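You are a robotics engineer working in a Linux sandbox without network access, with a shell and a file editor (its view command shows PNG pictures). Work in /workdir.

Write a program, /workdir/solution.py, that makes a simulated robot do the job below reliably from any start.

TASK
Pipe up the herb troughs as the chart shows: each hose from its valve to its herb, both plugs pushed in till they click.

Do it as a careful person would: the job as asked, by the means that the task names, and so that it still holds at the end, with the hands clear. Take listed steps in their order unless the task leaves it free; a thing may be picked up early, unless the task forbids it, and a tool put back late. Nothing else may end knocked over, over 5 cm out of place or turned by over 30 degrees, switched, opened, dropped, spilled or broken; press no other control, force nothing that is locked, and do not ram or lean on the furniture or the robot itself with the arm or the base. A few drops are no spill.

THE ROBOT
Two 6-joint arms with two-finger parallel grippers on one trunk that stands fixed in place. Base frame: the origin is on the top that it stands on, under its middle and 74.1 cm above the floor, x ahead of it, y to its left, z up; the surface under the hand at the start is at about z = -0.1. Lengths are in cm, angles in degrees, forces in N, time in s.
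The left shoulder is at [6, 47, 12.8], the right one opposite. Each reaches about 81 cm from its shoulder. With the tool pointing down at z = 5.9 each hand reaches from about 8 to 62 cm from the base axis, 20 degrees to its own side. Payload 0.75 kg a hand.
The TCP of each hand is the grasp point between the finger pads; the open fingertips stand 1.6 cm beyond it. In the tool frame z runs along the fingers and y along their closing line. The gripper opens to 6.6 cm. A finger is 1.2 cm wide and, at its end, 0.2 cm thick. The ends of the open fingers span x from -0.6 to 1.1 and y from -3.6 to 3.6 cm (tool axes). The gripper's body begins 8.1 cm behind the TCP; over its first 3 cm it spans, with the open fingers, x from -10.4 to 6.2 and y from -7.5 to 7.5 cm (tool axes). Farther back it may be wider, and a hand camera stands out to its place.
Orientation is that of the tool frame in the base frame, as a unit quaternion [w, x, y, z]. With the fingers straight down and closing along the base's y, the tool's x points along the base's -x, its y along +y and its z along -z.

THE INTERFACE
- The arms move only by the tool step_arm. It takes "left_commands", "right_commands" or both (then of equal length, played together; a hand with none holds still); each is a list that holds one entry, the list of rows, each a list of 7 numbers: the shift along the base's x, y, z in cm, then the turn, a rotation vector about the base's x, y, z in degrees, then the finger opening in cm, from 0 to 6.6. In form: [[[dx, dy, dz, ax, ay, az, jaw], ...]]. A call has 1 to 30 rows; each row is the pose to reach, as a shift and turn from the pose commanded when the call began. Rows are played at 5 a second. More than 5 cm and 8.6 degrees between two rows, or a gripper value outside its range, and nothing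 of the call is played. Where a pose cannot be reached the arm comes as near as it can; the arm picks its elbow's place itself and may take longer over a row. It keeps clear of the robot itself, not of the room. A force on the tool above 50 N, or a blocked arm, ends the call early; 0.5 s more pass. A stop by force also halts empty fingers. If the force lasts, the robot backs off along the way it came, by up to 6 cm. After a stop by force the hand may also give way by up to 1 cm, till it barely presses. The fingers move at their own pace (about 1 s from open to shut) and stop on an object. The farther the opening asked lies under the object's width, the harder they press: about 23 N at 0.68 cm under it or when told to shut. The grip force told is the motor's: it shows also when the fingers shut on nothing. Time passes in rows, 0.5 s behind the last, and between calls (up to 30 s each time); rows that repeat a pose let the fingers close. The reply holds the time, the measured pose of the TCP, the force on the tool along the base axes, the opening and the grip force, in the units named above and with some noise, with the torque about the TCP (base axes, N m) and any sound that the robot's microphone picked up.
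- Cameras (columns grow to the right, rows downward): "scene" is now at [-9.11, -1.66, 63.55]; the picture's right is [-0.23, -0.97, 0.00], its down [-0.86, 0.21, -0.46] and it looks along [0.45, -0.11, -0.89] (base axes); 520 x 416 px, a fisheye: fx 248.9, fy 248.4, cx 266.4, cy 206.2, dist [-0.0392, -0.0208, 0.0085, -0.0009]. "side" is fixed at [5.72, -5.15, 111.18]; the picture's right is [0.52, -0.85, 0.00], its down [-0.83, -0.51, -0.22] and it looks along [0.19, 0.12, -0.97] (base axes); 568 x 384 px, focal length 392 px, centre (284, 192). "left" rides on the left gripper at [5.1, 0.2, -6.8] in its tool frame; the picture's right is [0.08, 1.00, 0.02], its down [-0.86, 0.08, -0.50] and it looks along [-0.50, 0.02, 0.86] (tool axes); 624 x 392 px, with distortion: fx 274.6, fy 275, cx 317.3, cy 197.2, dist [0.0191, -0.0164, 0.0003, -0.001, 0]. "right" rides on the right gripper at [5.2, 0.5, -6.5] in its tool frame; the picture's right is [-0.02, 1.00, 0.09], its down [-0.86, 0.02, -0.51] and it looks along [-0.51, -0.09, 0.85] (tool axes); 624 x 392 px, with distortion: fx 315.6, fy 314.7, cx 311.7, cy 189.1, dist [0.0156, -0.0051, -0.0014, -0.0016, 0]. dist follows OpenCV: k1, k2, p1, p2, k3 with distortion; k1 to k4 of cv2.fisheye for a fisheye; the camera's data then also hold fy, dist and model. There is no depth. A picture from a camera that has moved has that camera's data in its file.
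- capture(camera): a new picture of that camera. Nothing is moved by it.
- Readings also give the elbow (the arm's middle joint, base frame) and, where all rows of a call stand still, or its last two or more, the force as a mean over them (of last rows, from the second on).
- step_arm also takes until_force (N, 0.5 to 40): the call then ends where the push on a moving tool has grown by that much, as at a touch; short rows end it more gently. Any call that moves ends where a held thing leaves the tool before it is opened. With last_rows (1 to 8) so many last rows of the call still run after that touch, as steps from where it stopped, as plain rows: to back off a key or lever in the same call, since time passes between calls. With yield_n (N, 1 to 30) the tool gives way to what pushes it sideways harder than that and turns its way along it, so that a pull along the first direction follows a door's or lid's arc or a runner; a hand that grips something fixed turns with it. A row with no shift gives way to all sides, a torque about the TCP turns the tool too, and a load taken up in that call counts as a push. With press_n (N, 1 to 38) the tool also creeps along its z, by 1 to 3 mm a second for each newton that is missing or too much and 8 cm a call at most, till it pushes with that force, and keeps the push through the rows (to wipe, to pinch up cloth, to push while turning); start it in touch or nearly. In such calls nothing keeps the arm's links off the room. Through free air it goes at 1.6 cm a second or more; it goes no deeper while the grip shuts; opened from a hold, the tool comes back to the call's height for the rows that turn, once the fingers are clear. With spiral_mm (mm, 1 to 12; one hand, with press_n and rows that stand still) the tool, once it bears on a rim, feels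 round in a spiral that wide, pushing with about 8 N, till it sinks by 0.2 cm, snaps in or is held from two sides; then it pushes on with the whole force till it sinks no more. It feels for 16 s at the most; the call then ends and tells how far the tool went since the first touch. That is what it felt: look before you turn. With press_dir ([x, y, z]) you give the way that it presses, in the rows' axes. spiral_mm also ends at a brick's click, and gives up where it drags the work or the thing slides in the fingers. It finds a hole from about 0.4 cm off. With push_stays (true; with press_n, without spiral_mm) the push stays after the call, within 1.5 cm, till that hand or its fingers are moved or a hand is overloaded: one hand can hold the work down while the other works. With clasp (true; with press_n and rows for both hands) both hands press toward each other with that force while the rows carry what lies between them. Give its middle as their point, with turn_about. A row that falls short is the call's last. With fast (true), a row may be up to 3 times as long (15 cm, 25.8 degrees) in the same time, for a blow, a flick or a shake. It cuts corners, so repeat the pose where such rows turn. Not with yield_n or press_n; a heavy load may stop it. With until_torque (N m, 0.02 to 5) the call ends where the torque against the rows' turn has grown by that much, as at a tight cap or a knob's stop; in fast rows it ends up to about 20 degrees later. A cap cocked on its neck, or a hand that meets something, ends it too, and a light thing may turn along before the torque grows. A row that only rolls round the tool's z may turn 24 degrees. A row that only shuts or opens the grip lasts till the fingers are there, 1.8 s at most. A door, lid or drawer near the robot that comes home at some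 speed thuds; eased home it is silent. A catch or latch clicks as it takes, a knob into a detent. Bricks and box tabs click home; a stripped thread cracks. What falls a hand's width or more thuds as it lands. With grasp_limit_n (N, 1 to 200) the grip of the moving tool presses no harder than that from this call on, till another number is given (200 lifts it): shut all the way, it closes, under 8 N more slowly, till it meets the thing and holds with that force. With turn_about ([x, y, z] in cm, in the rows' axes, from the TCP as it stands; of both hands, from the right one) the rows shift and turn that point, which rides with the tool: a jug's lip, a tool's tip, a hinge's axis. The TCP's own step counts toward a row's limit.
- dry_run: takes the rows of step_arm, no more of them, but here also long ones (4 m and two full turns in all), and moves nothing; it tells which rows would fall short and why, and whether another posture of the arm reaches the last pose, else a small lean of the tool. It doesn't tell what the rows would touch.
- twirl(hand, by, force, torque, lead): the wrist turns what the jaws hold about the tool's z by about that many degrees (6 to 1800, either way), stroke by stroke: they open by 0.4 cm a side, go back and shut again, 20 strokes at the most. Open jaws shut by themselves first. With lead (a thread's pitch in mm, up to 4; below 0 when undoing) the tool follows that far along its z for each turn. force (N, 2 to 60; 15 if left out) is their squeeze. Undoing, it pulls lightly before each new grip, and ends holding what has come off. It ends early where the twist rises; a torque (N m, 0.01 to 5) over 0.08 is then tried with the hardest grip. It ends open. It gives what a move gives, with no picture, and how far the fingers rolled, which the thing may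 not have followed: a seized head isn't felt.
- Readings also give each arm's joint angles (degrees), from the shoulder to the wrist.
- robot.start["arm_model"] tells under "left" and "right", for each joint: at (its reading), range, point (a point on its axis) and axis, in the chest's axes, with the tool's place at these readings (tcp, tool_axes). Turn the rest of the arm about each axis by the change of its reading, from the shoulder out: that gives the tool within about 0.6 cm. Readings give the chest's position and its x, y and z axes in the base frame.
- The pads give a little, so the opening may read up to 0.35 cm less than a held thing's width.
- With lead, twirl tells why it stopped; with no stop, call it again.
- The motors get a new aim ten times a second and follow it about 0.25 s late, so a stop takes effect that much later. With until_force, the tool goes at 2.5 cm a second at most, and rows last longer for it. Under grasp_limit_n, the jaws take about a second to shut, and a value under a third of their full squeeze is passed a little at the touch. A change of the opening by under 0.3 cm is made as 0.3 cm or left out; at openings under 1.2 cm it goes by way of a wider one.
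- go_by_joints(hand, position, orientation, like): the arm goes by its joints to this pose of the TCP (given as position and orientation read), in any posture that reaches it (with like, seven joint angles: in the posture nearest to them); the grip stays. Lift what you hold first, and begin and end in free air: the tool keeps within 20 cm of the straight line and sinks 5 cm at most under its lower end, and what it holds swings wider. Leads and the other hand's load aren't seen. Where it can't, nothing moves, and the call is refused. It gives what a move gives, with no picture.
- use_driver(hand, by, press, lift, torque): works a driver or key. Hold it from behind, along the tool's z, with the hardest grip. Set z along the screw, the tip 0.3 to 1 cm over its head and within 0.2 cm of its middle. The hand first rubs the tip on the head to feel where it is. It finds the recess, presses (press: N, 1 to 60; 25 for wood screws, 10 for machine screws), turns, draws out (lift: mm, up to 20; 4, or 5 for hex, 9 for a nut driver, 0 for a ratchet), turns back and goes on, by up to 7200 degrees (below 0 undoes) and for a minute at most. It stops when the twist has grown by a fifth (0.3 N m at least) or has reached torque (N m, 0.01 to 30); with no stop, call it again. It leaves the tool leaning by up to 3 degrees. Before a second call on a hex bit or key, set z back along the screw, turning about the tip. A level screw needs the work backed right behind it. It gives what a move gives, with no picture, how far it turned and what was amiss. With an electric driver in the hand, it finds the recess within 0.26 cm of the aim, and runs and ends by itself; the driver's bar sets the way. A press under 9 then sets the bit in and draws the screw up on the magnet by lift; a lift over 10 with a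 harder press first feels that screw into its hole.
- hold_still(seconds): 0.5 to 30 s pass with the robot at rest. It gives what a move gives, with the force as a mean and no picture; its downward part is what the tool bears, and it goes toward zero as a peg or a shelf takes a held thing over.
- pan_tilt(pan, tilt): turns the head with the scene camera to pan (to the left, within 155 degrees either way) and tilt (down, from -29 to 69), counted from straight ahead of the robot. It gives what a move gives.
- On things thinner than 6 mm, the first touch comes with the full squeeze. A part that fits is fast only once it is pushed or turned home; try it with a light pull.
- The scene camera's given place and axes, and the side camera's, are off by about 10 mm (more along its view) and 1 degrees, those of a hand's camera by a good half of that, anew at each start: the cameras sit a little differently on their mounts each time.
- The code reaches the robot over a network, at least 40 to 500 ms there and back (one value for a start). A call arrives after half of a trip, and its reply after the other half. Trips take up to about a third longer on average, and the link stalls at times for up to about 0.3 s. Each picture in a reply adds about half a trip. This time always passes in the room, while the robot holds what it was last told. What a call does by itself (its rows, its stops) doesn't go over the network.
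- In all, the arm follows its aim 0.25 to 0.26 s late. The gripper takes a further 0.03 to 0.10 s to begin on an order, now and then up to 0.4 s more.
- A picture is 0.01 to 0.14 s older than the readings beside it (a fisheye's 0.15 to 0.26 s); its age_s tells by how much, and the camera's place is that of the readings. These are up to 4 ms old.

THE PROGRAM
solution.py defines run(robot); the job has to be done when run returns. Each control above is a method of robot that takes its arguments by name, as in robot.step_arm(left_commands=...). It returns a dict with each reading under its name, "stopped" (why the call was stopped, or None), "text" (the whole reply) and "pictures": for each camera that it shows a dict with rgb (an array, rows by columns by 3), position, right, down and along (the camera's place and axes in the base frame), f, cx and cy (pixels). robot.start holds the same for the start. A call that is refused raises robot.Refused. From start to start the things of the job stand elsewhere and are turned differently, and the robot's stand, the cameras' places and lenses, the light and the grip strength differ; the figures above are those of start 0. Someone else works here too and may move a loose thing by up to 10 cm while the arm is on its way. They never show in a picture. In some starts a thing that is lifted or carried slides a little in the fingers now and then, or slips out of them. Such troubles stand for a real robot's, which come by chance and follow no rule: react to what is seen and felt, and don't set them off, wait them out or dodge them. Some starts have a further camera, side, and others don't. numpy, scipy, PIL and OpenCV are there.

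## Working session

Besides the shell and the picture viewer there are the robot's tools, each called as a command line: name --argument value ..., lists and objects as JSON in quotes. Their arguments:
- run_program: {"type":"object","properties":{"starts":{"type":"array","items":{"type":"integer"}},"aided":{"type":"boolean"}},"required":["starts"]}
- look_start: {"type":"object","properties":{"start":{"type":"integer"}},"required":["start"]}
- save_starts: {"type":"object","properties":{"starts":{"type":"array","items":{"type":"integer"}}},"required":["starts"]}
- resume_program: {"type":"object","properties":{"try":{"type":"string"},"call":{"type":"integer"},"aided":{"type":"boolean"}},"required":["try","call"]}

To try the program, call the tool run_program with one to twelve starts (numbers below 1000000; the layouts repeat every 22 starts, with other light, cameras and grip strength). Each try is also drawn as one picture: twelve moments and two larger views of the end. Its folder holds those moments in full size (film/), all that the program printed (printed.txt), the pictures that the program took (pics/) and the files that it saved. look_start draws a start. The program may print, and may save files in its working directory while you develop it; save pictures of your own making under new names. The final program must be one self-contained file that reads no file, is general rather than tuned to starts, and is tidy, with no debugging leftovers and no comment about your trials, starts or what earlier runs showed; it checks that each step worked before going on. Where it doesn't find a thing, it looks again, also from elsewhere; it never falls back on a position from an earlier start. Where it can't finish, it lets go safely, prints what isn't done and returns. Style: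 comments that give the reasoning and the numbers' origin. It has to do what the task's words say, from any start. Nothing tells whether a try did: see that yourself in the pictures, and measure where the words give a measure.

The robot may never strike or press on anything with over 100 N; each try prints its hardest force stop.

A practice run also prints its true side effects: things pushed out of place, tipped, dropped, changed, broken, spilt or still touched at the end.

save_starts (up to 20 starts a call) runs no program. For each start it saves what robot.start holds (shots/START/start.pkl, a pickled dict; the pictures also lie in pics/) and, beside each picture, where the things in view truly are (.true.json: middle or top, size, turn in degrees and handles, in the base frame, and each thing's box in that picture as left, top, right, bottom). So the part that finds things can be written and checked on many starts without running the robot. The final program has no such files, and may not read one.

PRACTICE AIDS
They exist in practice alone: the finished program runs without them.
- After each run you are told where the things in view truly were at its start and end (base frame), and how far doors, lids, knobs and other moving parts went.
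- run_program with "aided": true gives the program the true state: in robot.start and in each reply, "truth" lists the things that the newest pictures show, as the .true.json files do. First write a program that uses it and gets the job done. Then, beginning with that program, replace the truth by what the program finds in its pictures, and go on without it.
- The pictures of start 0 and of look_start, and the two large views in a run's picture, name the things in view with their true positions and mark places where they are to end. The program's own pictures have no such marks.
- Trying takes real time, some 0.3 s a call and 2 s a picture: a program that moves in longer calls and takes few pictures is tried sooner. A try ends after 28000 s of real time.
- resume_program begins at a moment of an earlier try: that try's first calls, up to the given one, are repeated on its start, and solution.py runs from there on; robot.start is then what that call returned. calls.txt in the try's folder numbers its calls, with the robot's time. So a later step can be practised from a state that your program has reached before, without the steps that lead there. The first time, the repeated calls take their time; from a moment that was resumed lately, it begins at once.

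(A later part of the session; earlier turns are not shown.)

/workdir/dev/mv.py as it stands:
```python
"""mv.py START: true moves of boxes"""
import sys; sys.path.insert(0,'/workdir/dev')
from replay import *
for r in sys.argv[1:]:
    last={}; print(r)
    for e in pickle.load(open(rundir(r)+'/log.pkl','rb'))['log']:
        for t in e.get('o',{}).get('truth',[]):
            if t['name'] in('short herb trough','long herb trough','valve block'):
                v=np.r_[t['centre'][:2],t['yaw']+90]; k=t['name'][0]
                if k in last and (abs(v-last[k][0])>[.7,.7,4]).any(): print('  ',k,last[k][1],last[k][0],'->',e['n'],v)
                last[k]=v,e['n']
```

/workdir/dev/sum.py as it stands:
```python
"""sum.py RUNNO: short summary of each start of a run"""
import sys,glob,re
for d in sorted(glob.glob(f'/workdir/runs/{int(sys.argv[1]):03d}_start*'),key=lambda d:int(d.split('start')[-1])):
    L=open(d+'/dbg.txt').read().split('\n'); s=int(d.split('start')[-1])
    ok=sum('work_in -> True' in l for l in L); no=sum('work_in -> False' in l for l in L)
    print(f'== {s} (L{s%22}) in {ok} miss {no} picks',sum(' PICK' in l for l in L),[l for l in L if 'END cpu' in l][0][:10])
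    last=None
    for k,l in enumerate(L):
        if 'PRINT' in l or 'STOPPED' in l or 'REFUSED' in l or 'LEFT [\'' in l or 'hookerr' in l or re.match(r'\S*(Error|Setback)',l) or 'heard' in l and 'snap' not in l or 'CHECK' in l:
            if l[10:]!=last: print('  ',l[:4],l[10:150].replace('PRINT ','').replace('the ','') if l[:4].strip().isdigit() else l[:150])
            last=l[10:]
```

run_program --starts '[22,28,31,33,35,39]' --aided true

```text
start 22: the program ran to its end; ended at 2555 s after 1492 calls; force stops 1, the hardest at 50 N; side effects: none; picture: runs/023_start22/film.png
truly, at the start (base frame, cm): drip hose with red plugs middle [32.0, 39.9, 0.2]; red hose plug middle [41.0, 48.2, 0.6], turned -73.0 degrees; red hose plug middle [44.1, 41.5, 0.6], turned -50.0 degrees; drip hose with blue plugs middle [12.9, 17.9, 0.2]; blue hose plug middle [25.2, 15.7, 0.6], turned -122.0 degrees; blue hose plug middle [19.5, 6.4, 0.6], turned -144.0 degrees; drip hose with yellow plugs middle [24.1, -12.9, 0.2]; yellow hose plug middle [34.0, -5.9, 0.6], turned -76.0 degrees; yellow hose plug middle [36.7, -13.4, 0.6], turned -77.0 degrees; drip hose with white plugs middle [18.5, -4.2, 0.2]; white hose plug middle [31.3, -4.2, 0.7], turned -101.0 degrees; white hose plug middle [28.4, -6.3, 0.6], turned -75.0 degrees; drip hose with orange plugs middle [18.0, -26.6, 0.2]; orange hose plug middle [32.4, -25.1, 0.6], turned -123.0 degrees; orange hose plug middle [23.2, -39.8, 0.6], turned -120.0 degrees; short herb trough middle [42.9, 21.0, 6.1], turned -151.0 degrees
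truly, at the end (base frame, cm): drip hose with red plugs middle [30.0, 33.1, 1.2]; red hose plug middle [36.8, 24.2, 4.3], turned -154.0 degrees; red hose plug middle [39.0, 28.2, 0.6], turned -92.0 degrees; drip hose with blue plugs middle [32.9, 24.8, 1.3]; blue hose plug middle [44.2, 28.0, 4.4], turned -150.0 degrees; blue hose plug middle [34.3, 12.4, 0.6], turned 84.0 degrees; drip hose with yellow plugs middle [33.2, -10.3, 2.2]; yellow hose plug middle [43.6, 3.5, 4.3], turned -105.0 degrees; yellow hose plug middle [38.2, -24.5, 4.4], turned -63.0 degrees; drip hose with white plugs middle [33.1, -17.7, 2.8]; white hose plug middle [41.2, -3.7, 4.4], turned -106.0 degrees; white hose plug middle [41.9, -31.1, 4.4], turned -64.0 degrees; drip hose with orange plugs middle [29.3, -17.5, 1.1]; orange hose plug middle [40.2, -7.2, 4.4], turned -107.0 degrees; orange hose plug middle [39.1, -28.2, 0.6], turned -67.0 degrees; long herb trough middle [47.0, -28.3, 6.4], turned -61.0 degrees

start 28: the program ran to its end; ended at 1176 s after 626 calls; force stops 0; side effects: none; picture: runs/023_start28/film.png
truly, at the start (base frame, cm): drip hose with red plugs middle [31.5, 31.1, -0.4]; red hose plug middle [44.1, 38.9, 0.0], turned -78.0 degrees; red hose plug middle [42.0, 23.8, 0.0], turned -81.0 degrees; drip hose with blue plugs middle [22.1, 9.9, -0.2]; blue hose plug middle [33.7, 16.1, 0.0], turned -74.0 degrees; blue hose plug middle [32.1, 6.2, 0.2], turned -103.0 degrees; drip hose with yellow plugs middle [31.4, 4.9, -0.3]; yellow hose plug middle [44.1, 6.9, 0.0], turned -105.0 degrees; yellow hose plug middle [41.5, -3.1, 0.0], turned -105.0 degrees; drip hose with white plugs middle [27.0, -20.2, -0.4]; white hose plug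 middle [32.1, -8.2, 0.0], turned -36.0 degrees; white hose plug middle [40.1, -17.4, 0.0], turned -65.0 degrees; drip hose with orange plugs middle [24.7, -41.1, -0.4]; orange hose plug middle [23.5, -29.4, 0.0], turned -3.0 degrees; orange hose plug middle [30.8, -29.9, 0.0], turned -3.0 degrees; valve block middle [52.5, -0.2, 4.1], turned -95.0 degrees
truly, at the end (base frame, cm): drip hose with red plugs middle [34.8, 15.0, 1.5]; red hose plug middle [41.4, 2.8, 3.9], turned -82.0 degrees; drip hose with blue plugs middle [42.4, 13.4, 4.2]; blue hose plug middle [51.7, 30.3, 3.9], turned -112.0 degrees; blue hose plug middle [42.6, -4.8, 3.9], turned -85.0 degrees; drip hose with yellow plugs middle [28.4, -4.7, 0.7]; yellow hose plug middle [42.0, -1.0, 3.9], turned -82.0 degrees; yellow hose plug middle [37.3, -13.3, 0.0], turned -107.0 degrees; drip hose with white plugs middle [38.2, -16.5, 1.7]; white hose plug middle [43.1, -8.8, 4.0], turned -79.0 degrees; white hose plug middle [51.8, -24.6, 3.9], turned -150.0 degrees; drip hose with orange plugs middle [34.3, -17.9, 1.7]; orange hose plug middle [43.9, -12.6, 3.9], turned -80.0 degrees; orange hose plug middle [45.0, -28.3, 3.9], turned -150.0 degrees; long herb trough middle [54.8, -29.9, 6.0], turned -151.0 degrees; short herb trough middle [55.4, 23.8, 5.7], turned -115.0 degrees

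start 31: the program ran to its end; ended at 1474 s after 1044 calls; force stops 0; side effects: none; picture: runs/023_start31/film.png
truly, at the start (base frame, cm): drip hose with red plugs middle [35.6, 40.5, -0.5]; red hose plug middle [49.7, 41.9, -0.1], turned -113.0 degrees; red hose plug middle [39.6, 25.7, -0.1], turned -146.0 degrees; drip hose with blue plugs middle [20.0, 19.1, -0.5]; blue hose plug middle [31.7, 20.6, -0.1], turned -112.0 degrees; blue hose plug middle [30.7, 11.5, -0.1], turned -102.0 degrees; drip hose with yellow plugs middle [32.5, 2.1, -0.4]; yellow hose plug middle [45.9, -1.0, -0.1], turned -138.0 degrees; yellow hose plug middle [37.2, -9.8, -0.1], turned -123.0 degrees; drip hose with white plugs middle [25.6, -8.9, -0.5]; white hose plug middle [35.8, -14.8, -0.1], turned -148.0 degrees; white hose plug middle [31.0, -20.2, -0.1], turned -129.0 degrees; drip hose with orange plugs middle [21.4, -32.7, -0.5]; orange hose plug middle [34.6, -34.1, -0.1], turned -115.0 degrees; orange hose plug middle [29.7, -40.1, -0.1], turned -100.0 degrees; long herb trough middle [50.9, -31.8, 5.6], turned -70.0 degrees
truly, at the end (base frame, cm): drip hose with red plugs middle [35.3, 6.2, -0.5]; red hose plug middle [44.3, 17.2, -0.1], turned -65.0 degrees; red hose plug middle [48.6, -1.1, -0.1], turned -101.0 degrees; drip hose with blue plugs middle [20.7, 19.4, -0.5]; blue hose plug middle [30.9, 15.4, -0.1], turned -84.0 degrees; drip hose with yellow plugs middle [34.2, -24.5, 0.6]; yellow hose plug middle [48.1, -19.6, 0.0], turned -79.0 degrees; yellow hose plug middle [43.1, -26.8, 3.6], turned -70.0 degrees; drip hose with white plugs middle [43.0, -21.7, 2.1]; white hose plug middle [45.5, -33.8, 3.6], turned -72.0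 degrees; drip hose with orange plugs middle [44.4, -25.7, 1.3]; orange hose plug middle [57.4, -12.7, 3.6], turned -86.0 degrees; orange hose plug middle [48.0, -40.7, 3.6], turned -72.0 degrees; long herb trough middle [51.0, -31.8, 5.6], turned -70.0 degrees; short herb trough middle [57.7, 24.6, 5.3], turned -59.0 degrees

start 33: the program ran to its end; ended at 1082 s after 698 calls; force stops 0; side effects: none; picture: runs/023_start33/film.png
truly, at the start (base frame, cm): drip hose with red plugs middle [26.6, 37.5, -0.3]; red hose plug middle [40.4, 40.6, -0.1], turned -96.0 degrees; red hose plug middle [35.3, 32.0, 0.0], turned -90.0 degrees; drip hose with blue plugs middle [28.0, 25.9, -0.3]; blue hose plug middle [40.2, 23.5, -0.1], turned -127.0 degrees; blue hose plug middle [34.9, 14.5, -0.1], turned -126.0 degrees; drip hose with yellow plugs middle [25.3, -6.2, -0.5]; yellow hose plug middle [37.2, -1.2, -0.1], turned -91.0 degrees; yellow hose plug middle [37.0, -11.6, -0.1], turned -91.0 degrees; drip hose with white plugs middle [21.4, -2.9, -0.3]; white hose plug middle [33.6, 2.7, -0.1], turned -89.0 degrees; white hose plug middle [32.8, -8.1, -0.1], turned -87.0 degrees; drip hose with orange plugs middle [18.2, -22.8, -0.5]; orange hose plug middle [32.2, -19.8, -0.1], turned -96.0 degrees; orange hose plug middle [27.0, -31.4, -0.1], turned -105.0 degrees; valve block middle [49.7, 2.1, 4.0], turned -114.0 degrees
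truly, at the end (base frame, cm): drip hose with red plugs middle [37.1, 15.2, 2.6]; red hose plug middle [44.5, 22.6, 3.8], turned -86.0 degrees; red hose plug middle [47.3, 11.7, 3.9], turned -115.0 degrees; drip hose with blue plugs middle [34.3, 18.9, 1.4]; blue hose plug middle [44.3, 31.4, 3.8], turned -87.0 degrees; blue hose plug middle [44.1, 4.6, 3.8], turned -115.0 degrees; drip hose with yellow plugs middle [39.3, -8.3, 3.7]; yellow hose plug middle [45.6, 8.1, 3.9], turned -113.0 degrees; yellow hose plug middle [45.1, -22.9, 3.8], turned -40.0 degrees; drip hose with white plugs middle [40.5, -15.1, 2.1]; white hose plug middle [42.5, 0.9, 3.8], turned -111.0 degrees; white hose plug middle [51.3, -27.7, 3.8], turned -39.0 degrees; drip hose with orange plugs middle [44.2, -19.4, 4.1]; orange hose plug middle [41.0, -2.7, 3.8], turned -111.0 degrees; short herb trough middle [50.5, 27.2, 5.7], turned -89.0 degrees; long herb trough middle [55.1, -22.9, 5.9], turned -38.0 degrees

start 35: the program ran to its end; ended at 708 s after 468 calls; force stops 0; side effects: drip orange hose b is still touched; picture: runs/023_start35/film.png
truly, at the start (base frame, cm): drip hose with red plugs middle [10.6, 23.1, -0.4]; red hose plug middle [23.4, 28.5, 0.0], turned -85.0 degrees; red hose plug middle [20.9, 16.4, 0.0], turned -84.0 degrees; drip hose with blue plugs middle [12.8, 2.8, -0.4]; blue hose plug middle [21.3, 14.7, 0.0], turned -64.0 degrees; blue hose plug middle [26.3, -3.0, 0.0], turned -81.0 degrees; drip hose with yellow plugs middle [20.5, 0.8, -0.2]; yellow hose plug middle [35.6, 0.0, 0.0], turned -104.0 degrees; yellow hose plug middle [21.2, -14.0, 0.0], turned -143.0 degrees; drip hose with white plugs middle [19.4,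 -11.9, -0.4]; white hose plug middle [30.9, -6.1, 0.0], turned -87.0 degrees; white hose plug middle [31.4, -16.5, 0.0], turned -87.0 degrees; drip hose with orange plugs middle [22.1, -26.0, -0.4]; orange hose plug middle [32.6, -30.1, 0.0], turned -138.0 degrees; orange hose plug middle [30.5, -35.7, 0.0], turned -120.0 degrees; short herb trough middle [43.6, 27.3, 5.6], turned -92.0 degrees
truly, at the end (base frame, cm): drip hose with red plugs middle [26.1, 19.5, 1.4]; red hose plug middle [37.4, 23.4, 3.8], turned -93.0 degrees; red hose plug middle [36.4, 12.2, 3.8], turned -81.0 degrees; drip hose with blue plugs middle [28.3, 18.1, 1.7]; blue hose plug middle [37.8, 31.8, 3.8], turned -92.0 degrees; blue hose plug middle [37.5, 4.8, 3.8], turned -83.0 degrees; drip hose with yellow plugs middle [27.9, -25.0, 0.8]; yellow hose plug middle [34.1, -13.7, 0.0], turned -39.0 degrees; yellow hose plug middle [39.6, -22.1, 3.8], turned -39.0 degrees; drip hose with white plugs middle [35.2, -14.3, 1.6]; white hose plug middle [38.1, 1.0, 3.8], turned -81.0 degrees; white hose plug middle [45.5, -26.7, 3.8], turned -40.0 degrees; drip hose with orange plugs middle [37.1, -40.5, 1.9]; orange hose plug middle [38.5, -26.8, 0.0], turned -32.0 degrees; orange hose plug middle [48.8, -35.5, 6.9], turned -37.0 degrees; long herb trough middle [49.2, -22.1, 5.8], turned -38.0 degrees

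start 39: the program ran to its end; ended at 1291 s after 874 calls; force stops 0; side effects: none; picture: runs/023_start39/film.png
truly, at the start (base frame, cm): drip hose with red plugs middle [28.3, 36.8, 0.2]; red hose plug middle [39.4, 34.3, 0.5], turned -131.0 degrees; red hose plug middle [37.7, 28.3, 0.5], turned -112.0 degrees; drip hose with blue plugs middle [30.4, 14.7, 0.2]; blue hose plug middle [37.2, 26.1, 0.5], turned -58.0 degrees; blue hose plug middle [44.6, 12.9, 0.5], turned -77.0 degrees; drip hose with yellow plugs middle [26.6, -2.3, 0.2]; yellow hose plug middle [34.9, 7.6, 0.5], turned -64.0 degrees; yellow hose plug middle [39.4, -1.8, 0.5], turned -64.0 degrees; drip hose with white plugs middle [20.5, -4.3, 0.3]; white hose plug middle [32.9, -1.2, 0.6], turned -98.0 degrees; white hose plug middle [30.9, -12.6, 0.5], turned -108.0 degrees; drip hose with orange plugs middle [18.2, -15.5, 0.2]; orange hose plug middle [29.6, -15.2, 0.5], turned -119.0 degrees; orange hose plug middle [28.9, -23.4, 0.5], turned -104.0 degrees; long herb trough middle [44.3, -24.7, 6.3], turned -88.0 degrees
truly, at the end (base frame, cm): drip hose with red plugs middle [31.5, 25.7, 1.2]; red hose plug middle [45.6, 22.4, 4.3], turned -111.0 degrees; red hose plug middle [34.5, 14.1, 0.5], turned -136.0 degrees; drip hose with blue plugs middle [42.5, 19.7, 2.1]; blue hose plug middle [48.6, 30.3, 4.3], turned -110.0 degrees; blue hose plug middle [54.3, 4.9, 4.3], turned -134.0 degrees; drip hose with yellow plugs middle [24.5, -9.6, 0.9]; yellow hose plug middle [31.0, 4.6, 0.6], turned -58.0 degrees; yellow hose plug middle [38.2, -17.5, 4.3], turned -88.0 degrees; drip hose with white plugs middle [26.1, -20.3, 1.6]; white hose plug middle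 [36.6, -13.2, 0.6], turned -88.0 degrees; white hose plug middle [38.6, -24.9, 4.3], turned -88.0 degrees; drip hose with orange plugs middle [28.1, -22.5, 1.8]; orange hose plug middle [39.4, -12.0, 0.7], turned -85.0 degrees; orange hose plug middle [38.9, -32.4, 4.3], turned -90.0 degrees; long herb trough middle [44.4, -24.7, 6.3], turned -88.0 degrees
```

```bash
cd /workdir && python3 dev/sum.py 23; python3 dev/mv.py 22 28 31 33 35 39
```

```text
== 22 (L0) in 7 miss 27 picks 20 1492  2555
    168  orange plug at long trough: fingers did not shut on plug alone
    263  blue plug at valve block: plug has slid in fingers
    283  STOPPED stopped in row 5 (right hand): force on tool passed its limit at 50 N (readings are from after stop); commanded
    283  white plug at valve block: right arm stopped in row 5 (right hand): force on tool passed its limit at 50 N (r
    358  orange plug at long trough: plug has slid in fingers
    612  blue plug at valve block: plug did not click
    621  red plug at valve block: plug cannot be taken as it lies
    727  blue plug at valve block: plug did not click
   1483  orange plug at long trough: plug cannot be taken as it lies
   1491  red plug at valve block: plug cannot be taken as it lies
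   1492  LEFT ['red plug at valve block', 'blue plug at valve block', 'orange plug at long trough']
== 28 (L6) in 9 miss 0 picks 13  626  1176
    266  orange plug at valve block: it has to be laid down another way first
    430  blue plug at valve block: plug is not to be seen in fingers
    551  yellow plug at long trough: plug has moved
    572  yellow plug at long trough: it has to be laid down another way first
    581  yellow plug at long trough: plug is not where it was seen
    626  LEFT ['yellow plug at long trough']
== 31 (L9) in 6 miss 10 picks 25 1044  1474
    188  blue plug at short trough: fingers did not shut on plug alone
    310  red plug at valve block: plug has moved
    330  blue plug at short trough: fingers did not shut on plug alone
    355  red plug at short trough: plug sits badly in fingers
    380  red plug at short trough: fingers did not shut on plug alone
    403  red plug at valve block: fingers did not shut on plug alone
    426  red plug at short trough: fingers did not shut on plug alone
    520  red plug at valve block: plug has slid in fingers
    637  red plug at short trough: fingers did not shut on plug alone
    725  red plug at short trough: plug did not click
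    752  red plug at valve block: plug sits badly in fingers
    776  blue plug at short trough: fingers did not shut on plug alone
    799  red plug at valve block: fingers did not shut on plug alone
    822  blue plug at short trough: fingers did not shut on plug alone
    898  red plug at short trough: plug has slid in fingers
    926  red plug at valve block: plug sits badly in fingers
   1037  red plug at short trough: plug did not click
   1044  LEFT ['red plug at valve block', 'blue plug at valve block', 'red plug at short trough', 'blue plug at shor
== 33 (L11) in 10 miss 4 picks 14  698  1082
    182  blue plug at short trough: plug did not click
    598  yellow plug at valve block: it has to be laid down another way first
== 35 (L13) in 7 miss 0 picks 10  468   708
    220  yellow plug at valve block: fingers did not shut on plug alone
    396  blue plug at short trough: fingers did not shut on plug alone
   Valu ValueError: cannot reshape array of size 0 into shape (0,newaxis,2)
== 39 (L17) in 6 miss 4 picks 24  874  1291
    130  orange plug at long trough: plug did not click
    349  red plug at short trough: plug has slid in fingers
    374  red plug at short trough: plug is not to be seen in fingers
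    492  white plug at valve block: it has to be laid down another way first
    519  white plug at valve block: fingers did not shut on plug alone
    543  yellow plug at valve block: it has to be laid down another way first
    568  red plug at valve block: it has to be laid down another way first
    593  yellow plug at valve block: it has to be laid down another way first
    617  orange plug at long trough: it has to be laid down another way first
    644  red plug at valve block: it has to be laid down another way first
    694  white plug at valve block: it has to be laid down another way first
    700     heard thud
    718  yellow plug at valve block: it has to be laid down another way first
    744  orange plug at valve block: it has to be laid down another way first
    848  orange plug at valve block: plug cannot be taken as it lies
    868  yellow plug at valve block: it has to be laid down another way first
    874  LEFT ['red plug at valve block', 'yellow plug at valve block', 'white plug at valve block', 'orange plug at the
22
28
   v 572 [52.3 -0.2 -6. ] -> 573 [48.7 -3.9 10. ]
31
33
35
39
```

```bash
cd /workdir && wc -l parts/*.py dev/*.py
```

```text
    90 parts/10_base.py
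   212 parts/20_arm.py
   332 parts/30_view.py
   274 parts/40_things.py
   119 parts/50_plan.py
   489 parts/60_job.py
    11 dev/aid.py
    10 dev/an1.py
    28 dev/an_col.py
    73 dev/ba.py
    23 dev/base0.py
    56 dev/base1.py
    46 dev/cal_box.py
    39 dev/cal_finger.py
    56 dev/cal_fp.py
    29 dev/calib8.py
    14 dev/cam0.py
    16 dev/collect.py
    17 dev/collect2.py
     7 dev/crop.py
    19 dev/data8.py
    35 dev/devlog.py
     9 dev/ed.py
    19 dev/ins.py
    17 dev/lay.py
    17 dev/mont.py
    11 dev/mv.py
    26 dev/o_box.py
    46 dev/o_ins.py
    12 dev/o_plan.py
    10 dev/pic.py
    36 dev/replay.py
  1516 dev/sol.py
    27 dev/stiff.py
    11 dev/sum.py
    18 dev/t_ctl.py
    15 dev/t_hand.py
    39 dev/t_ins.py
    41 dev/t_ins2.py
    41 dev/t_ins3.py
    48 dev/t_job.py
    18 dev/t_k.py
    37 dev/t_x.py
    16 dev/tr.py
    15 dev/truths.py
    11 dev/x.py
  4051 total
```

```bash
cd /workdir && cat parts/10_base.py parts/20_arm.py
```

```text
import itertools

import cv2
import numpy as np
from scipy import ndimage
from scipy.optimize import least_squares, linear_sum_assignment
from scipy.spatial.transform import Rotation

# ---------------------------------------------------------------------------
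# Dimensions (cm), measured on rectified pictures of the parts. All parts share
# one size factor of a few percent, which is estimated while surveying.
# ---------------------------------------------------------------------------
BODY_R, BODY_HALF = 0.70, 1.28      # the plug's coloured barrel
SPIGOT_R, TIP = 0.25, 2.275         # TIP: barrel's middle to the spigot's end
SLEEVE_R, SLEEVE_END_R = 0.45, 0.33  # the black sleeve, as long as the spigot
HOSE_R = 0.25
SEATED = 0.9                        # how deep the spigot is when it clicks
SOCKET_Z, LABEL_Z = 4.6, 7.08       # above the table, on all three boxes
HOLE_R, DISC_R = 0.29, 1.015        # a socket's hole; the black disc round it on a trough
LABEL_HALF = (2.78, 0.73)
FACE = 4.62                         # a box's middle to its front face

UP = np.array([0.0, 0.0, 1.0])
SIGNS = np.array([-1.0, 1.0])
TOOL_DOWN = np.diag([-1.0, 1.0, -1.0])
FINGER_END = 1.6                    # fingertips beyond the TCP
JAW_OPEN = 6.6
COLOURS = ("red", "yellow", "blue", "white", "orange")
CAMERA_ERROR = np.array([0.8, 0.8, 1.3, 1.0, 1.0, 1.0])    # cm and degrees, as the robot's data say


class Setback(Exception):
    """A step did not work; the caller makes the hand safe and tries anew."""


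def turn(vector):
    """Rotation matrix of a rotation vector in degrees."""
    return cv2.Rodrigues(np.radians(np.asarray(vector, float)))[0]


def turn_of(matrix):
    return np.degrees(Rotation.from_matrix(matrix).as_rotvec())


def square_up(matrix):
    """The rotation nearest to a matrix of rounded axes."""
    u, _, vt = np.linalg.svd(matrix)
    return u @ vt


def norm(v):
    return np.linalg.norm(v, axis=-1)


def unit(v):
    return v / (norm(v)[..., None] + 1e-12)


def wrap(angle):
    return (angle + 180.0) % 360.0 - 180.0


def heading(yaw, pitch=0.0):
    yaw, pitch = np.radians(yaw), np.radians(pitch)
    return np.array([np.cos(yaw) * np.cos(pitch), np.sin(yaw) * np.cos(pitch), np.sin(pitch)])


def yaw_of(v):
    return np.degrees(np.arctan2(v[1], v[0]))


def pitch_of(v):
    return np.degrees(np.arctan2(v[2], norm(v[:2])))


def attitude(yaw, tilt):
    """Tool axes with the fingers closing across yaw and pointing forward by tilt."""
    return turn([0, 0, yaw]) @ turn([0, -tilt, 0]) @ TOOL_DOWN


def between(poses, cm, degrees):
    """Poses after the first, on straight lines through the others, at most that far apart."""
    steps = []
    for (p0, r0), (p1, r1) in zip(poses, poses[1:]):
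        shift, spin = np.subtract(p1, p0), turn_of(r1 @ r0.T)
        n = max(1, int(np.ceil(max(norm(shift) / cm, norm(spin) / degrees))))
        steps += [(p0 + shift * k / n, turn(spin * k / n) @ r0) for k in range(1, n + 1)]
    return steps


# ---------------------------------------------------------------------------
# The arms
# ---------------------------------------------------------------------------
class Chain:
    """Kinematics of one arm, from the robot's own arm model."""

    JOINTS = [0, 1, 3, 4, 5, 6]     # the model's third entry is a locked joint

    def __init__(self, model, chest):
        self.at = np.array(model["at"])[self.JOINTS]
        self.range = np.array(model["range"])[self.JOINTS]
        self.points = np.array(model["point"])[self.JOINTS] + chest
        self.axes = unit(np.array(model["axis"])[self.JOINTS])
        self.tcp = np.array(model["tcp"]) + chest
        self.tool = square_up(np.array(model["tool_axes"]).T)

    def links(self, q):
        """TCP, tool axes, and each joint's point and axis."""
        rot, shift = np.eye(3), np.zeros(3)
        points, axes = np.empty((6, 3)), np.empty((6, 3))
        for k in range(6):
            points[k], axes[k] = rot @ self.points[k] + shift, rot @ self.axes[k]
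            rot = rot @ turn(self.axes[k] * (q[k] - self.at[k]))
            shift = points[k] - rot @ self.points[k]
        return rot @ self.tcp + shift, rot @ self.tool, points, axes

    def pose(self, q):
        return self.links(q)[:2]

    def solve(self, p, rot, q):
        """Joint angles near q that give the pose, or None if there are none."""
        q = np.array(q, float)
        for _ in range(25):
            tcp, tool, points, axes = self.links(q)
            error = np.r_[p - tcp, np.degrees(cv2.Rodrigues(rot @ tool.T)[0].ravel())]
            if abs(error).max() < 2e-3:
                return q
            jac = np.vstack([np.radians(np.cross(axes, tcp - points).T), axes.T])
            step = np.linalg.solve(jac.T @ jac + 1e-5 * np.eye(6), jac.T @ error)
            q += step * min(1.0, 25.0 / abs(step).max())
        return None

    def follow(self, q, poses):
        """Joint angles for a run of poses that starts near q, or None."""
        track = []
        for p, rot in poses:
            q = self.solve(p, rot, q)
            if q is None:
                return None
            track.append(q)
        return np.array(track)


class Friction:
    """Learns by how much each joint's command has to lead the joint.

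    A joint only moves once its command leads it by a friction angle, over a
    degree at the shoulder, and it sags with its load by as much again: each is
    a centimetre at the fingers. One Kalman filter per joint fits
    lead = way * (a + b * load) + c * load + d to every move that is made.
    """

    # Starting values (degrees) from stepping each joint to and fro.
    STICK = np.array([0.15, 1.1, 0.4, 0.12, 0.15, 0.05])
    SAG = np.array([0.0, 0.6, 0.5, 0.0, 0.0, 0.0])

    def __init__(self, chain):
        self.chain = chain
        self.state = np.c_[self.STICK, np.zeros(6), self.SAG, np.zeros(6)]
        self.cov = np.array([np.diag(np.square([0.3 * k, 0.3 * k, 0.6, 0.2])) for k in self.STICK])

    def terms(self, q, way):
        _, _, points, axes = self.chain.links(q)
        load = np.cross(axes, points[5] - points)[:, 2] / 50.0    # about 1 at full stretch
        return np.c_[way, way * abs(load), load, np.ones(6)]

    def lead(self, q, way):
        return (self.terms(q, way) * self.state).sum(axis=1)

    def learn(self, q, way, lead, usable, travel):
        for j, h in enumerate(self.terms(q, way)):
            self.cov[j, 3, 3] += 0.05 ** 2 + (0.01 * travel) ** 2
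            if usable[j]:
                gain = self.cov[j] @ h / (h @ self.cov[j] @ h + 0.12 ** 2)
                self.state[j] += gain * np.clip(lead[j] - h @ self.state[j], -1.5, 1.5)
                self.cov[j] -= np.outer(gain, h @ self.cov[j])


class Arm:
    """Moves one soft arm and keeps its latest readings.

    The fingers are up to 1.5 cm and 6 degrees from where the motors say. That is
    modelled as an error in each joint: a fixed part, and a part that wanders
    with the posture. Both are learnt from what the hand's camera sees.
    """

    ROW_CM, ROW_DEG, ROWS = 4.8, 8.3, 30    # within step_arm's 5 cm, 8.6 deg, 30 rows
    STIFFNESS = np.array([270, 270, 270, 90, 90, 40])   # N cm per degree, with the fingers pinned
    WANDER = np.array([0.2, 0.3, 0.3, 0.6, 0.6, 0.6])   # degrees: a few mm each at the fingers

    def __init__(self, robot, name, belief):
        self.robot, self.name, self.belief = robot, name, belief
        self.side = 1 if name == "left" else -1
        self.chain = Chain(robot.start["arm_model"][name], np.array(robot.start["chest position"]))
        self.friction = Friction(self.chain)
        self.offsets = belief.add(0, [1.0, 0.7, 0.7, 3.0, 3.0, 3.0])
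        self.wander = belief.add(0, self.WANDER)
        self.mount = belief.add(0, 0.6 * CAMERA_ERROR)
        self.way = np.zeros(6)      # the way each joint was last turned
        self.heard, self.table_colour = [], None
        self.q_read = np.array(robot.start[name + "_joint angles"], float)[Chain.JOINTS]
        self.read(robot.start)
        p, rot = self.aim = self.chain.pose(self.q_read)
        place, axes = camera_pose(robot.start["pictures"][name])
        self.camera = ((place - p) @ rot, rot.T @ axes)     # in the tool's frame
        self.jaw = min(self.opening, JAW_OPEN)

    @property
    def q(self):
        return self.q_read + self.belief.x[self.offsets] + self.belief.x[self.wander]

    def pose(self):
        return self.chain.pose(self.q)

    def read(self, reply):
        w, x, y, z = reply[self.name + "_orientation"]
        self.note_pose(np.array(reply[self.name + "_position"]), Rotation.from_quat([x, y, z, w]).as_matrix(),
                       np.array(reply[self.name + "_joint angles"], float)[Chain.JOINTS])
        self.opening = reply[self.name + "_opening"]
        if reply.get("heard"):
            self.heard.append(str(reply["heard"]))

    def note_pose(self, p, rot, near):
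        # The pose is told more finely than the joint angles, so refine them by it.
        q = self.chain.solve(p, rot, near)
        q = near if q is None else q
        self.belief.fade(self.wander, np.exp(-(0.1 + abs(q - self.q_read).max()) / 60), self.WANDER)
        self.q_read = q

    def look(self):
        picture = self.robot.capture(camera=self.name)["pictures"][self.name]
        # The arm may have crept since its last reply; the camera's place tells.
        place, axes = camera_pose(picture)
        rot = axes @ self.camera[1].T
        self.note_pose(place - rot @ self.camera[0], rot, self.q_read)
        view = View(picture, self.belief, self.mount, self)
        if self.table_colour is None:
            self.table_colour = view.table_colour
        Fingers(self).hide(view)
        return view

    def command(self, poses, rest=2):
        """Commands straight lines through the poses (as the motors count), then rests."""
        rows = between([self.aim, *poses], self.ROW_CM, self.ROW_DEG)
        rows += [(rows or [self.aim])[-1]] * rest
        while rows:
            p0, r0 = self.aim
            # A row's turn counts from the call's start and must stay under half a turn.
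            part = list(itertools.takewhile(lambda row: norm(turn_of(row[1] @ r0.T)) < 150, rows[:self.ROWS]))
            rows = rows[len(part):]
            table = [[*map(float, p - p0), *map(float, turn_of(r @ r0.T)), float(self.jaw)] for p, r in part]
            reply = self.robot.step_arm(**{self.name + "_commands": [table]})
            self.read(reply)
            self.aim = part[-1]
            if reply["stopped"]:
                self.aim = self.chain.pose(self.q_read)
                raise Setback(f"the {self.name} arm {reply['stopped']}")

    def anchor(self):
        """Sets the commanded pose to a known one: step_arm only takes changes."""
        x, y, z, w = Rotation.from_matrix(self.aim[1]).as_quat()
        like = np.insert(self.q_read, 2, 0.0)
        self.read(self.robot.go_by_joints(hand=self.name, position=self.aim[0].tolist(),
                                          orientation=[w, x, y, z], like=like.tolist()))

    def move(self, p, rot, via=(), pace=1.0, push=None):
        """Goes to a pose, allowing for the joints' errors and friction.
        push is a force (N) to exert meanwhile. It is None in free air, and only
        such moves tell anything about the friction."""
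        start = self.q_read
        track = self.chain.follow(self.q, between([self.pose(), *via, (p, rot)], 3.0 * pace, 6.0 * pace))
        if track is None:
            raise Setback(f"a pose is out of the {self.name} arm's reach")
        track = track - (self.q - start)
        rows = []
        for before, q in zip([start, *track], track):
            self.way = np.where(abs(q - before) < 0.03, self.way, np.sign(q - before))
            lead = self.friction.lead(q, self.way)
            if push is not None:
                # Just aiming deeper would push away from the shoulder, as the arm is
                # seven times stiffer that way than across; so each joint gets its share.
                tcp, _, points, joint_axes = self.chain.links(q)
                lead += np.cross(joint_axes, tcp - points) @ push / self.STIFFNESS
            rows.append(self.chain.pose(q + lead))
        self.command(rows)
        if push is None:
            seen = q + lead - self.q_read
            usable = (self.way * (self.q_read - start) > 0.1) | (self.way * (seen - lead) > 0)
            self.friction.learn(self.q_read, self.way, seen, usable, abs(q - start)[:3].max())

    def settle(self, p, rot, within=0.1, tries=4):
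        for _ in range(tries):
            at, axes = self.pose()
            if norm(at - p) < within and norm(turn_of(axes @ rot.T)) < 1.5:
                break
            self.move(p, rot, pace=0.3)

    def set_jaw(self, jaw):
        self.jaw = jaw
        self.command([], rest=4)
```

```bash
cd /workdir && cat parts/50_plan.py
```

```text
# ---------------------------------------------------------------------------
# Choosing postures and ways that keep clear of the room
# ---------------------------------------------------------------------------
# Balls (x, y, z, radius; tool frame) that cover the nearly shut hand: fingers
# and their rail, then motor, camera, the bracket opposite it, and the wrist.
HAND = np.array([[x * front, y * side, z, r] for front in (1, -1) for side in (1, -1) for x, y, z, r in
                 [(0.2, 1.1, 1.1, 0.5), (0.5, 1.5, -0.7, 0.8), (0.8, 2.0, -2.4, 1.15), (1.0, 2.5, -4.4, 1.6), (1.0, 3.0, -6.4, 2.0)]]
                + [[0, 5.3, -9, 2.9], [0, -5.3, -9, 2.9], [0, 0, -11, 3.5], [5.3, 0, -7.6, 1.7],
                   [-6.5, 0, -11.5, 2.7], [-9.5, 0, -12, 3.0], [0, 0, -15, 3.5], [0, 0, -19, 4.3]])
AWAY = np.array([0.0, 0.0, -7.0])       # the way back from a plug, in the tool's frame
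CARRY = 3.0     # a carried plug's height above the sockets


def ramp(value, low, high):
    return np.clip((value - low) / (high - low), 0, 1)


def backed(pose, share=1.0):
    return pose[0] + share * pose[1] @ AWAY, pose[1]


def grip_pose(place, yaw, tilt, roll=0.0, pitch=0.0):
    """The hand's pose for a plug. The fingertips reach down to half a millimetre
    above its underside, and the pads cross it a little ahead of its middle,
    which leaves the spigot less leverage to tip it in the grip."""
    sin, cos = np.sin(np.radians(tilt)), np.cos(np.radians(tilt))
    height = FINGER_END * cos + max(0.6 * sin, -0.4 * sin) - BODY_R + 0.05
    axes = turn([0, 0, yaw]) @ turn([0, -pitch, 0]) @ turn([roll, 0, 0])
    return place + axes @ [0.25 - height * sin / cos, 0, height], axes @ attitude(0, tilt)


class Planner:
    """Rates postures, and finds ways between them."""

    def __init__(self, boxes, chart, plug):
        self.boxes, self.chart, self.plug = boxes, chart, plug

    def obstacles(self):
        """Origins, axes, lower and upper corners of the blocks to keep out of."""
        origin, axes = self.chart.frame()
        level = origin, turn([0, 0, yaw_of(axes[:, 0])])
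        # The chart stands in the middle of a niche 122 cm wide, on two feet.
        blocks = [((origin, axes), cuboid([-0.3, 30], 22 * SIGNS, [-0.7, 31])),
                  (level, cuboid([14, 40], [-70, 70], [-20, 90])),
                  ((np.zeros(3), np.eye(3)), cuboid([-12, 5], [-5, 5], [-5, 75]))]      # the robot's post
        for side in (1, -1):
            blocks += [(level, cuboid([-90, 40], [60 * side, 90 * side], [-20, 90])),
                       (level, cuboid([-1.5, 14], [16 * side, 18.5 * side], [-20, -11]))]
        for box in self.boxes:
            plugs = [cuboid([-FACE - 3.4, -FACE], y + 0.6 * SIGNS, SOCKET_Z + 0.6 * SIGNS) for y in box.filled]
            blocks += [((box.frame()[0], turn([0, 0, box.yaw])), part * box.belief.size) for part in box.bulk + plugs]
        return [np.array(column) for column in zip(*[(*frame, c.min(axis=0), c.max(axis=0)) for frame, c in blocks])]

    def gaps(self, points):
        origins, axes, low, high = self.obstacles()
        local = np.einsum("nbi,bij->nbj", points[:, None] - origins, axes)
        return norm(local - np.clip(local, low, high)).min(axis=1)

    def strain(self, arm, track, balls=HAND, margin=0.0):
        """0 for easy postures, a few units for awkward ones, inf for impossible ones."""
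        if track is None or (abs(track - arm.chain.range.mean(axis=1)) > np.ptp(arm.chain.range, axis=1) / 2 - 6).any():
            return np.inf
        centres, stretch = [], 0.0
        for q in track:
            tcp, tool, joints, _ = arm.chain.links(q)
            centres += [tcp + balls[:, :3] @ tool.T, np.linspace(joints[4], joints[2], 6)]
            stretch = max(stretch, norm(joints[4] - joints[1]))
        radii = np.r_[balls[:, 3], np.full(5, 3.5), 6.0]     # forearm and elbow
        room = (self.gaps(np.vstack(centres)).reshape(len(track), -1).T - margin).min(axis=1) / radii
        if room.min() < 1 or stretch > 59.7:                # the wrist gets 60.6 cm from the shoulder
            return np.inf
        straight_wrist = ramp(abs(track[:, 4]).min(), 22, 4)    # there its rolling joints must spin
        return (2 * ramp(room[radii > 2].min(), 1.5, 1) + 2 * ramp(stretch, 56, 60) + 4 * straight_wrist ** 2
                + ramp(abs(track[:, 3]).max(), 100, 170))

    def rate(self, arm, poses):
        """The strain of a short run of poses, in the posture with the wrist bent down."""
        shoulder, (p, rot) = arm.chain.points[0], poses[0]
        swing = wrap(yaw_of(p - 20 * rot[:, 2] - shoulder) - yaw_of(arm.chain.tcp - shoulder))
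        q = arm.chain.at + [swing * arm.chain.axes[0, 2], 0, 0, 0, 0, 0]
        lead_in = arm.chain.follow(q, between([arm.chain.pose(q), poses[0]], 15, 25))
        if lead_in is None:
            return np.inf
        return self.strain(arm, arm.chain.follow(wrap(lead_in[-1]), poses))

    def route(self, arm, goal):
        """Poses to pass on the way to the goal: none if the straight line is
        free, else the shortest detour. Height counts double, since lifting a
        plug drags its hose about. None if there is no way."""
        (p0, r0), (p1, r1) = arm.pose(), goal
        halfway = turn(turn_of(r1 @ r0.T) / 2) @ r0
        middles = (p0 + p1) / 2 + cuboid([6, 0, -6, -12, -20], [-16, -8, 0, 8, 16], [0, 6, 13])
        detour = norm(middles - p0) + norm(middles - p1) + middles[:, 2]
        middles = middles[np.argsort(detour)]
        high = [np.r_[p[:2], max(p[2], 22.0)] for p in (p0, p1)]
        options = [[], *([(middle, halfway)] for middle in middles), [(high[0], r0), (high[1], r1)],
                   [(high[0], r0), ((high[0] + high[1]) / 2, attitude(0, 0)), (high[1], r1)]]
        balls = HAND
        if self.plug.arm is arm:
            balls = np.vstack([HAND, np.c_[(self.plug.world(cuboid([-2, 0.7, 2], [0], [0])) - p0) @ r0, [0.4, 0.7, 0.2]]])
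        for widest, via in itertools.product((2.5, 1.0), options):
            poses = between([(p0, r0), *via, goal], 3.0, 6.0)
            track = arm.chain.follow(arm.q, poses)
            if track is not None and abs(np.diff([arm.q, *track], axis=0)).max() < 35:
                # A moving arm strays by a centimetre or two. The first step is
                # excused: the hand may start close to something.
                margin = np.minimum([0.25 * min(norm(p - p0) - 3, norm(p - p1)) for p, _ in poses], widest)
                first = int(len(track) > 1)
                if self.strain(arm, track[first:], balls, margin[first:]) < np.inf:
                    return via
        return None

    def go(self, arm, goal):
        via = self.route(arm, goal)
        if via is None:
            raise Setback(f"the {arm.name} arm finds no free way")
        arm.move(*goal, via=via)
```

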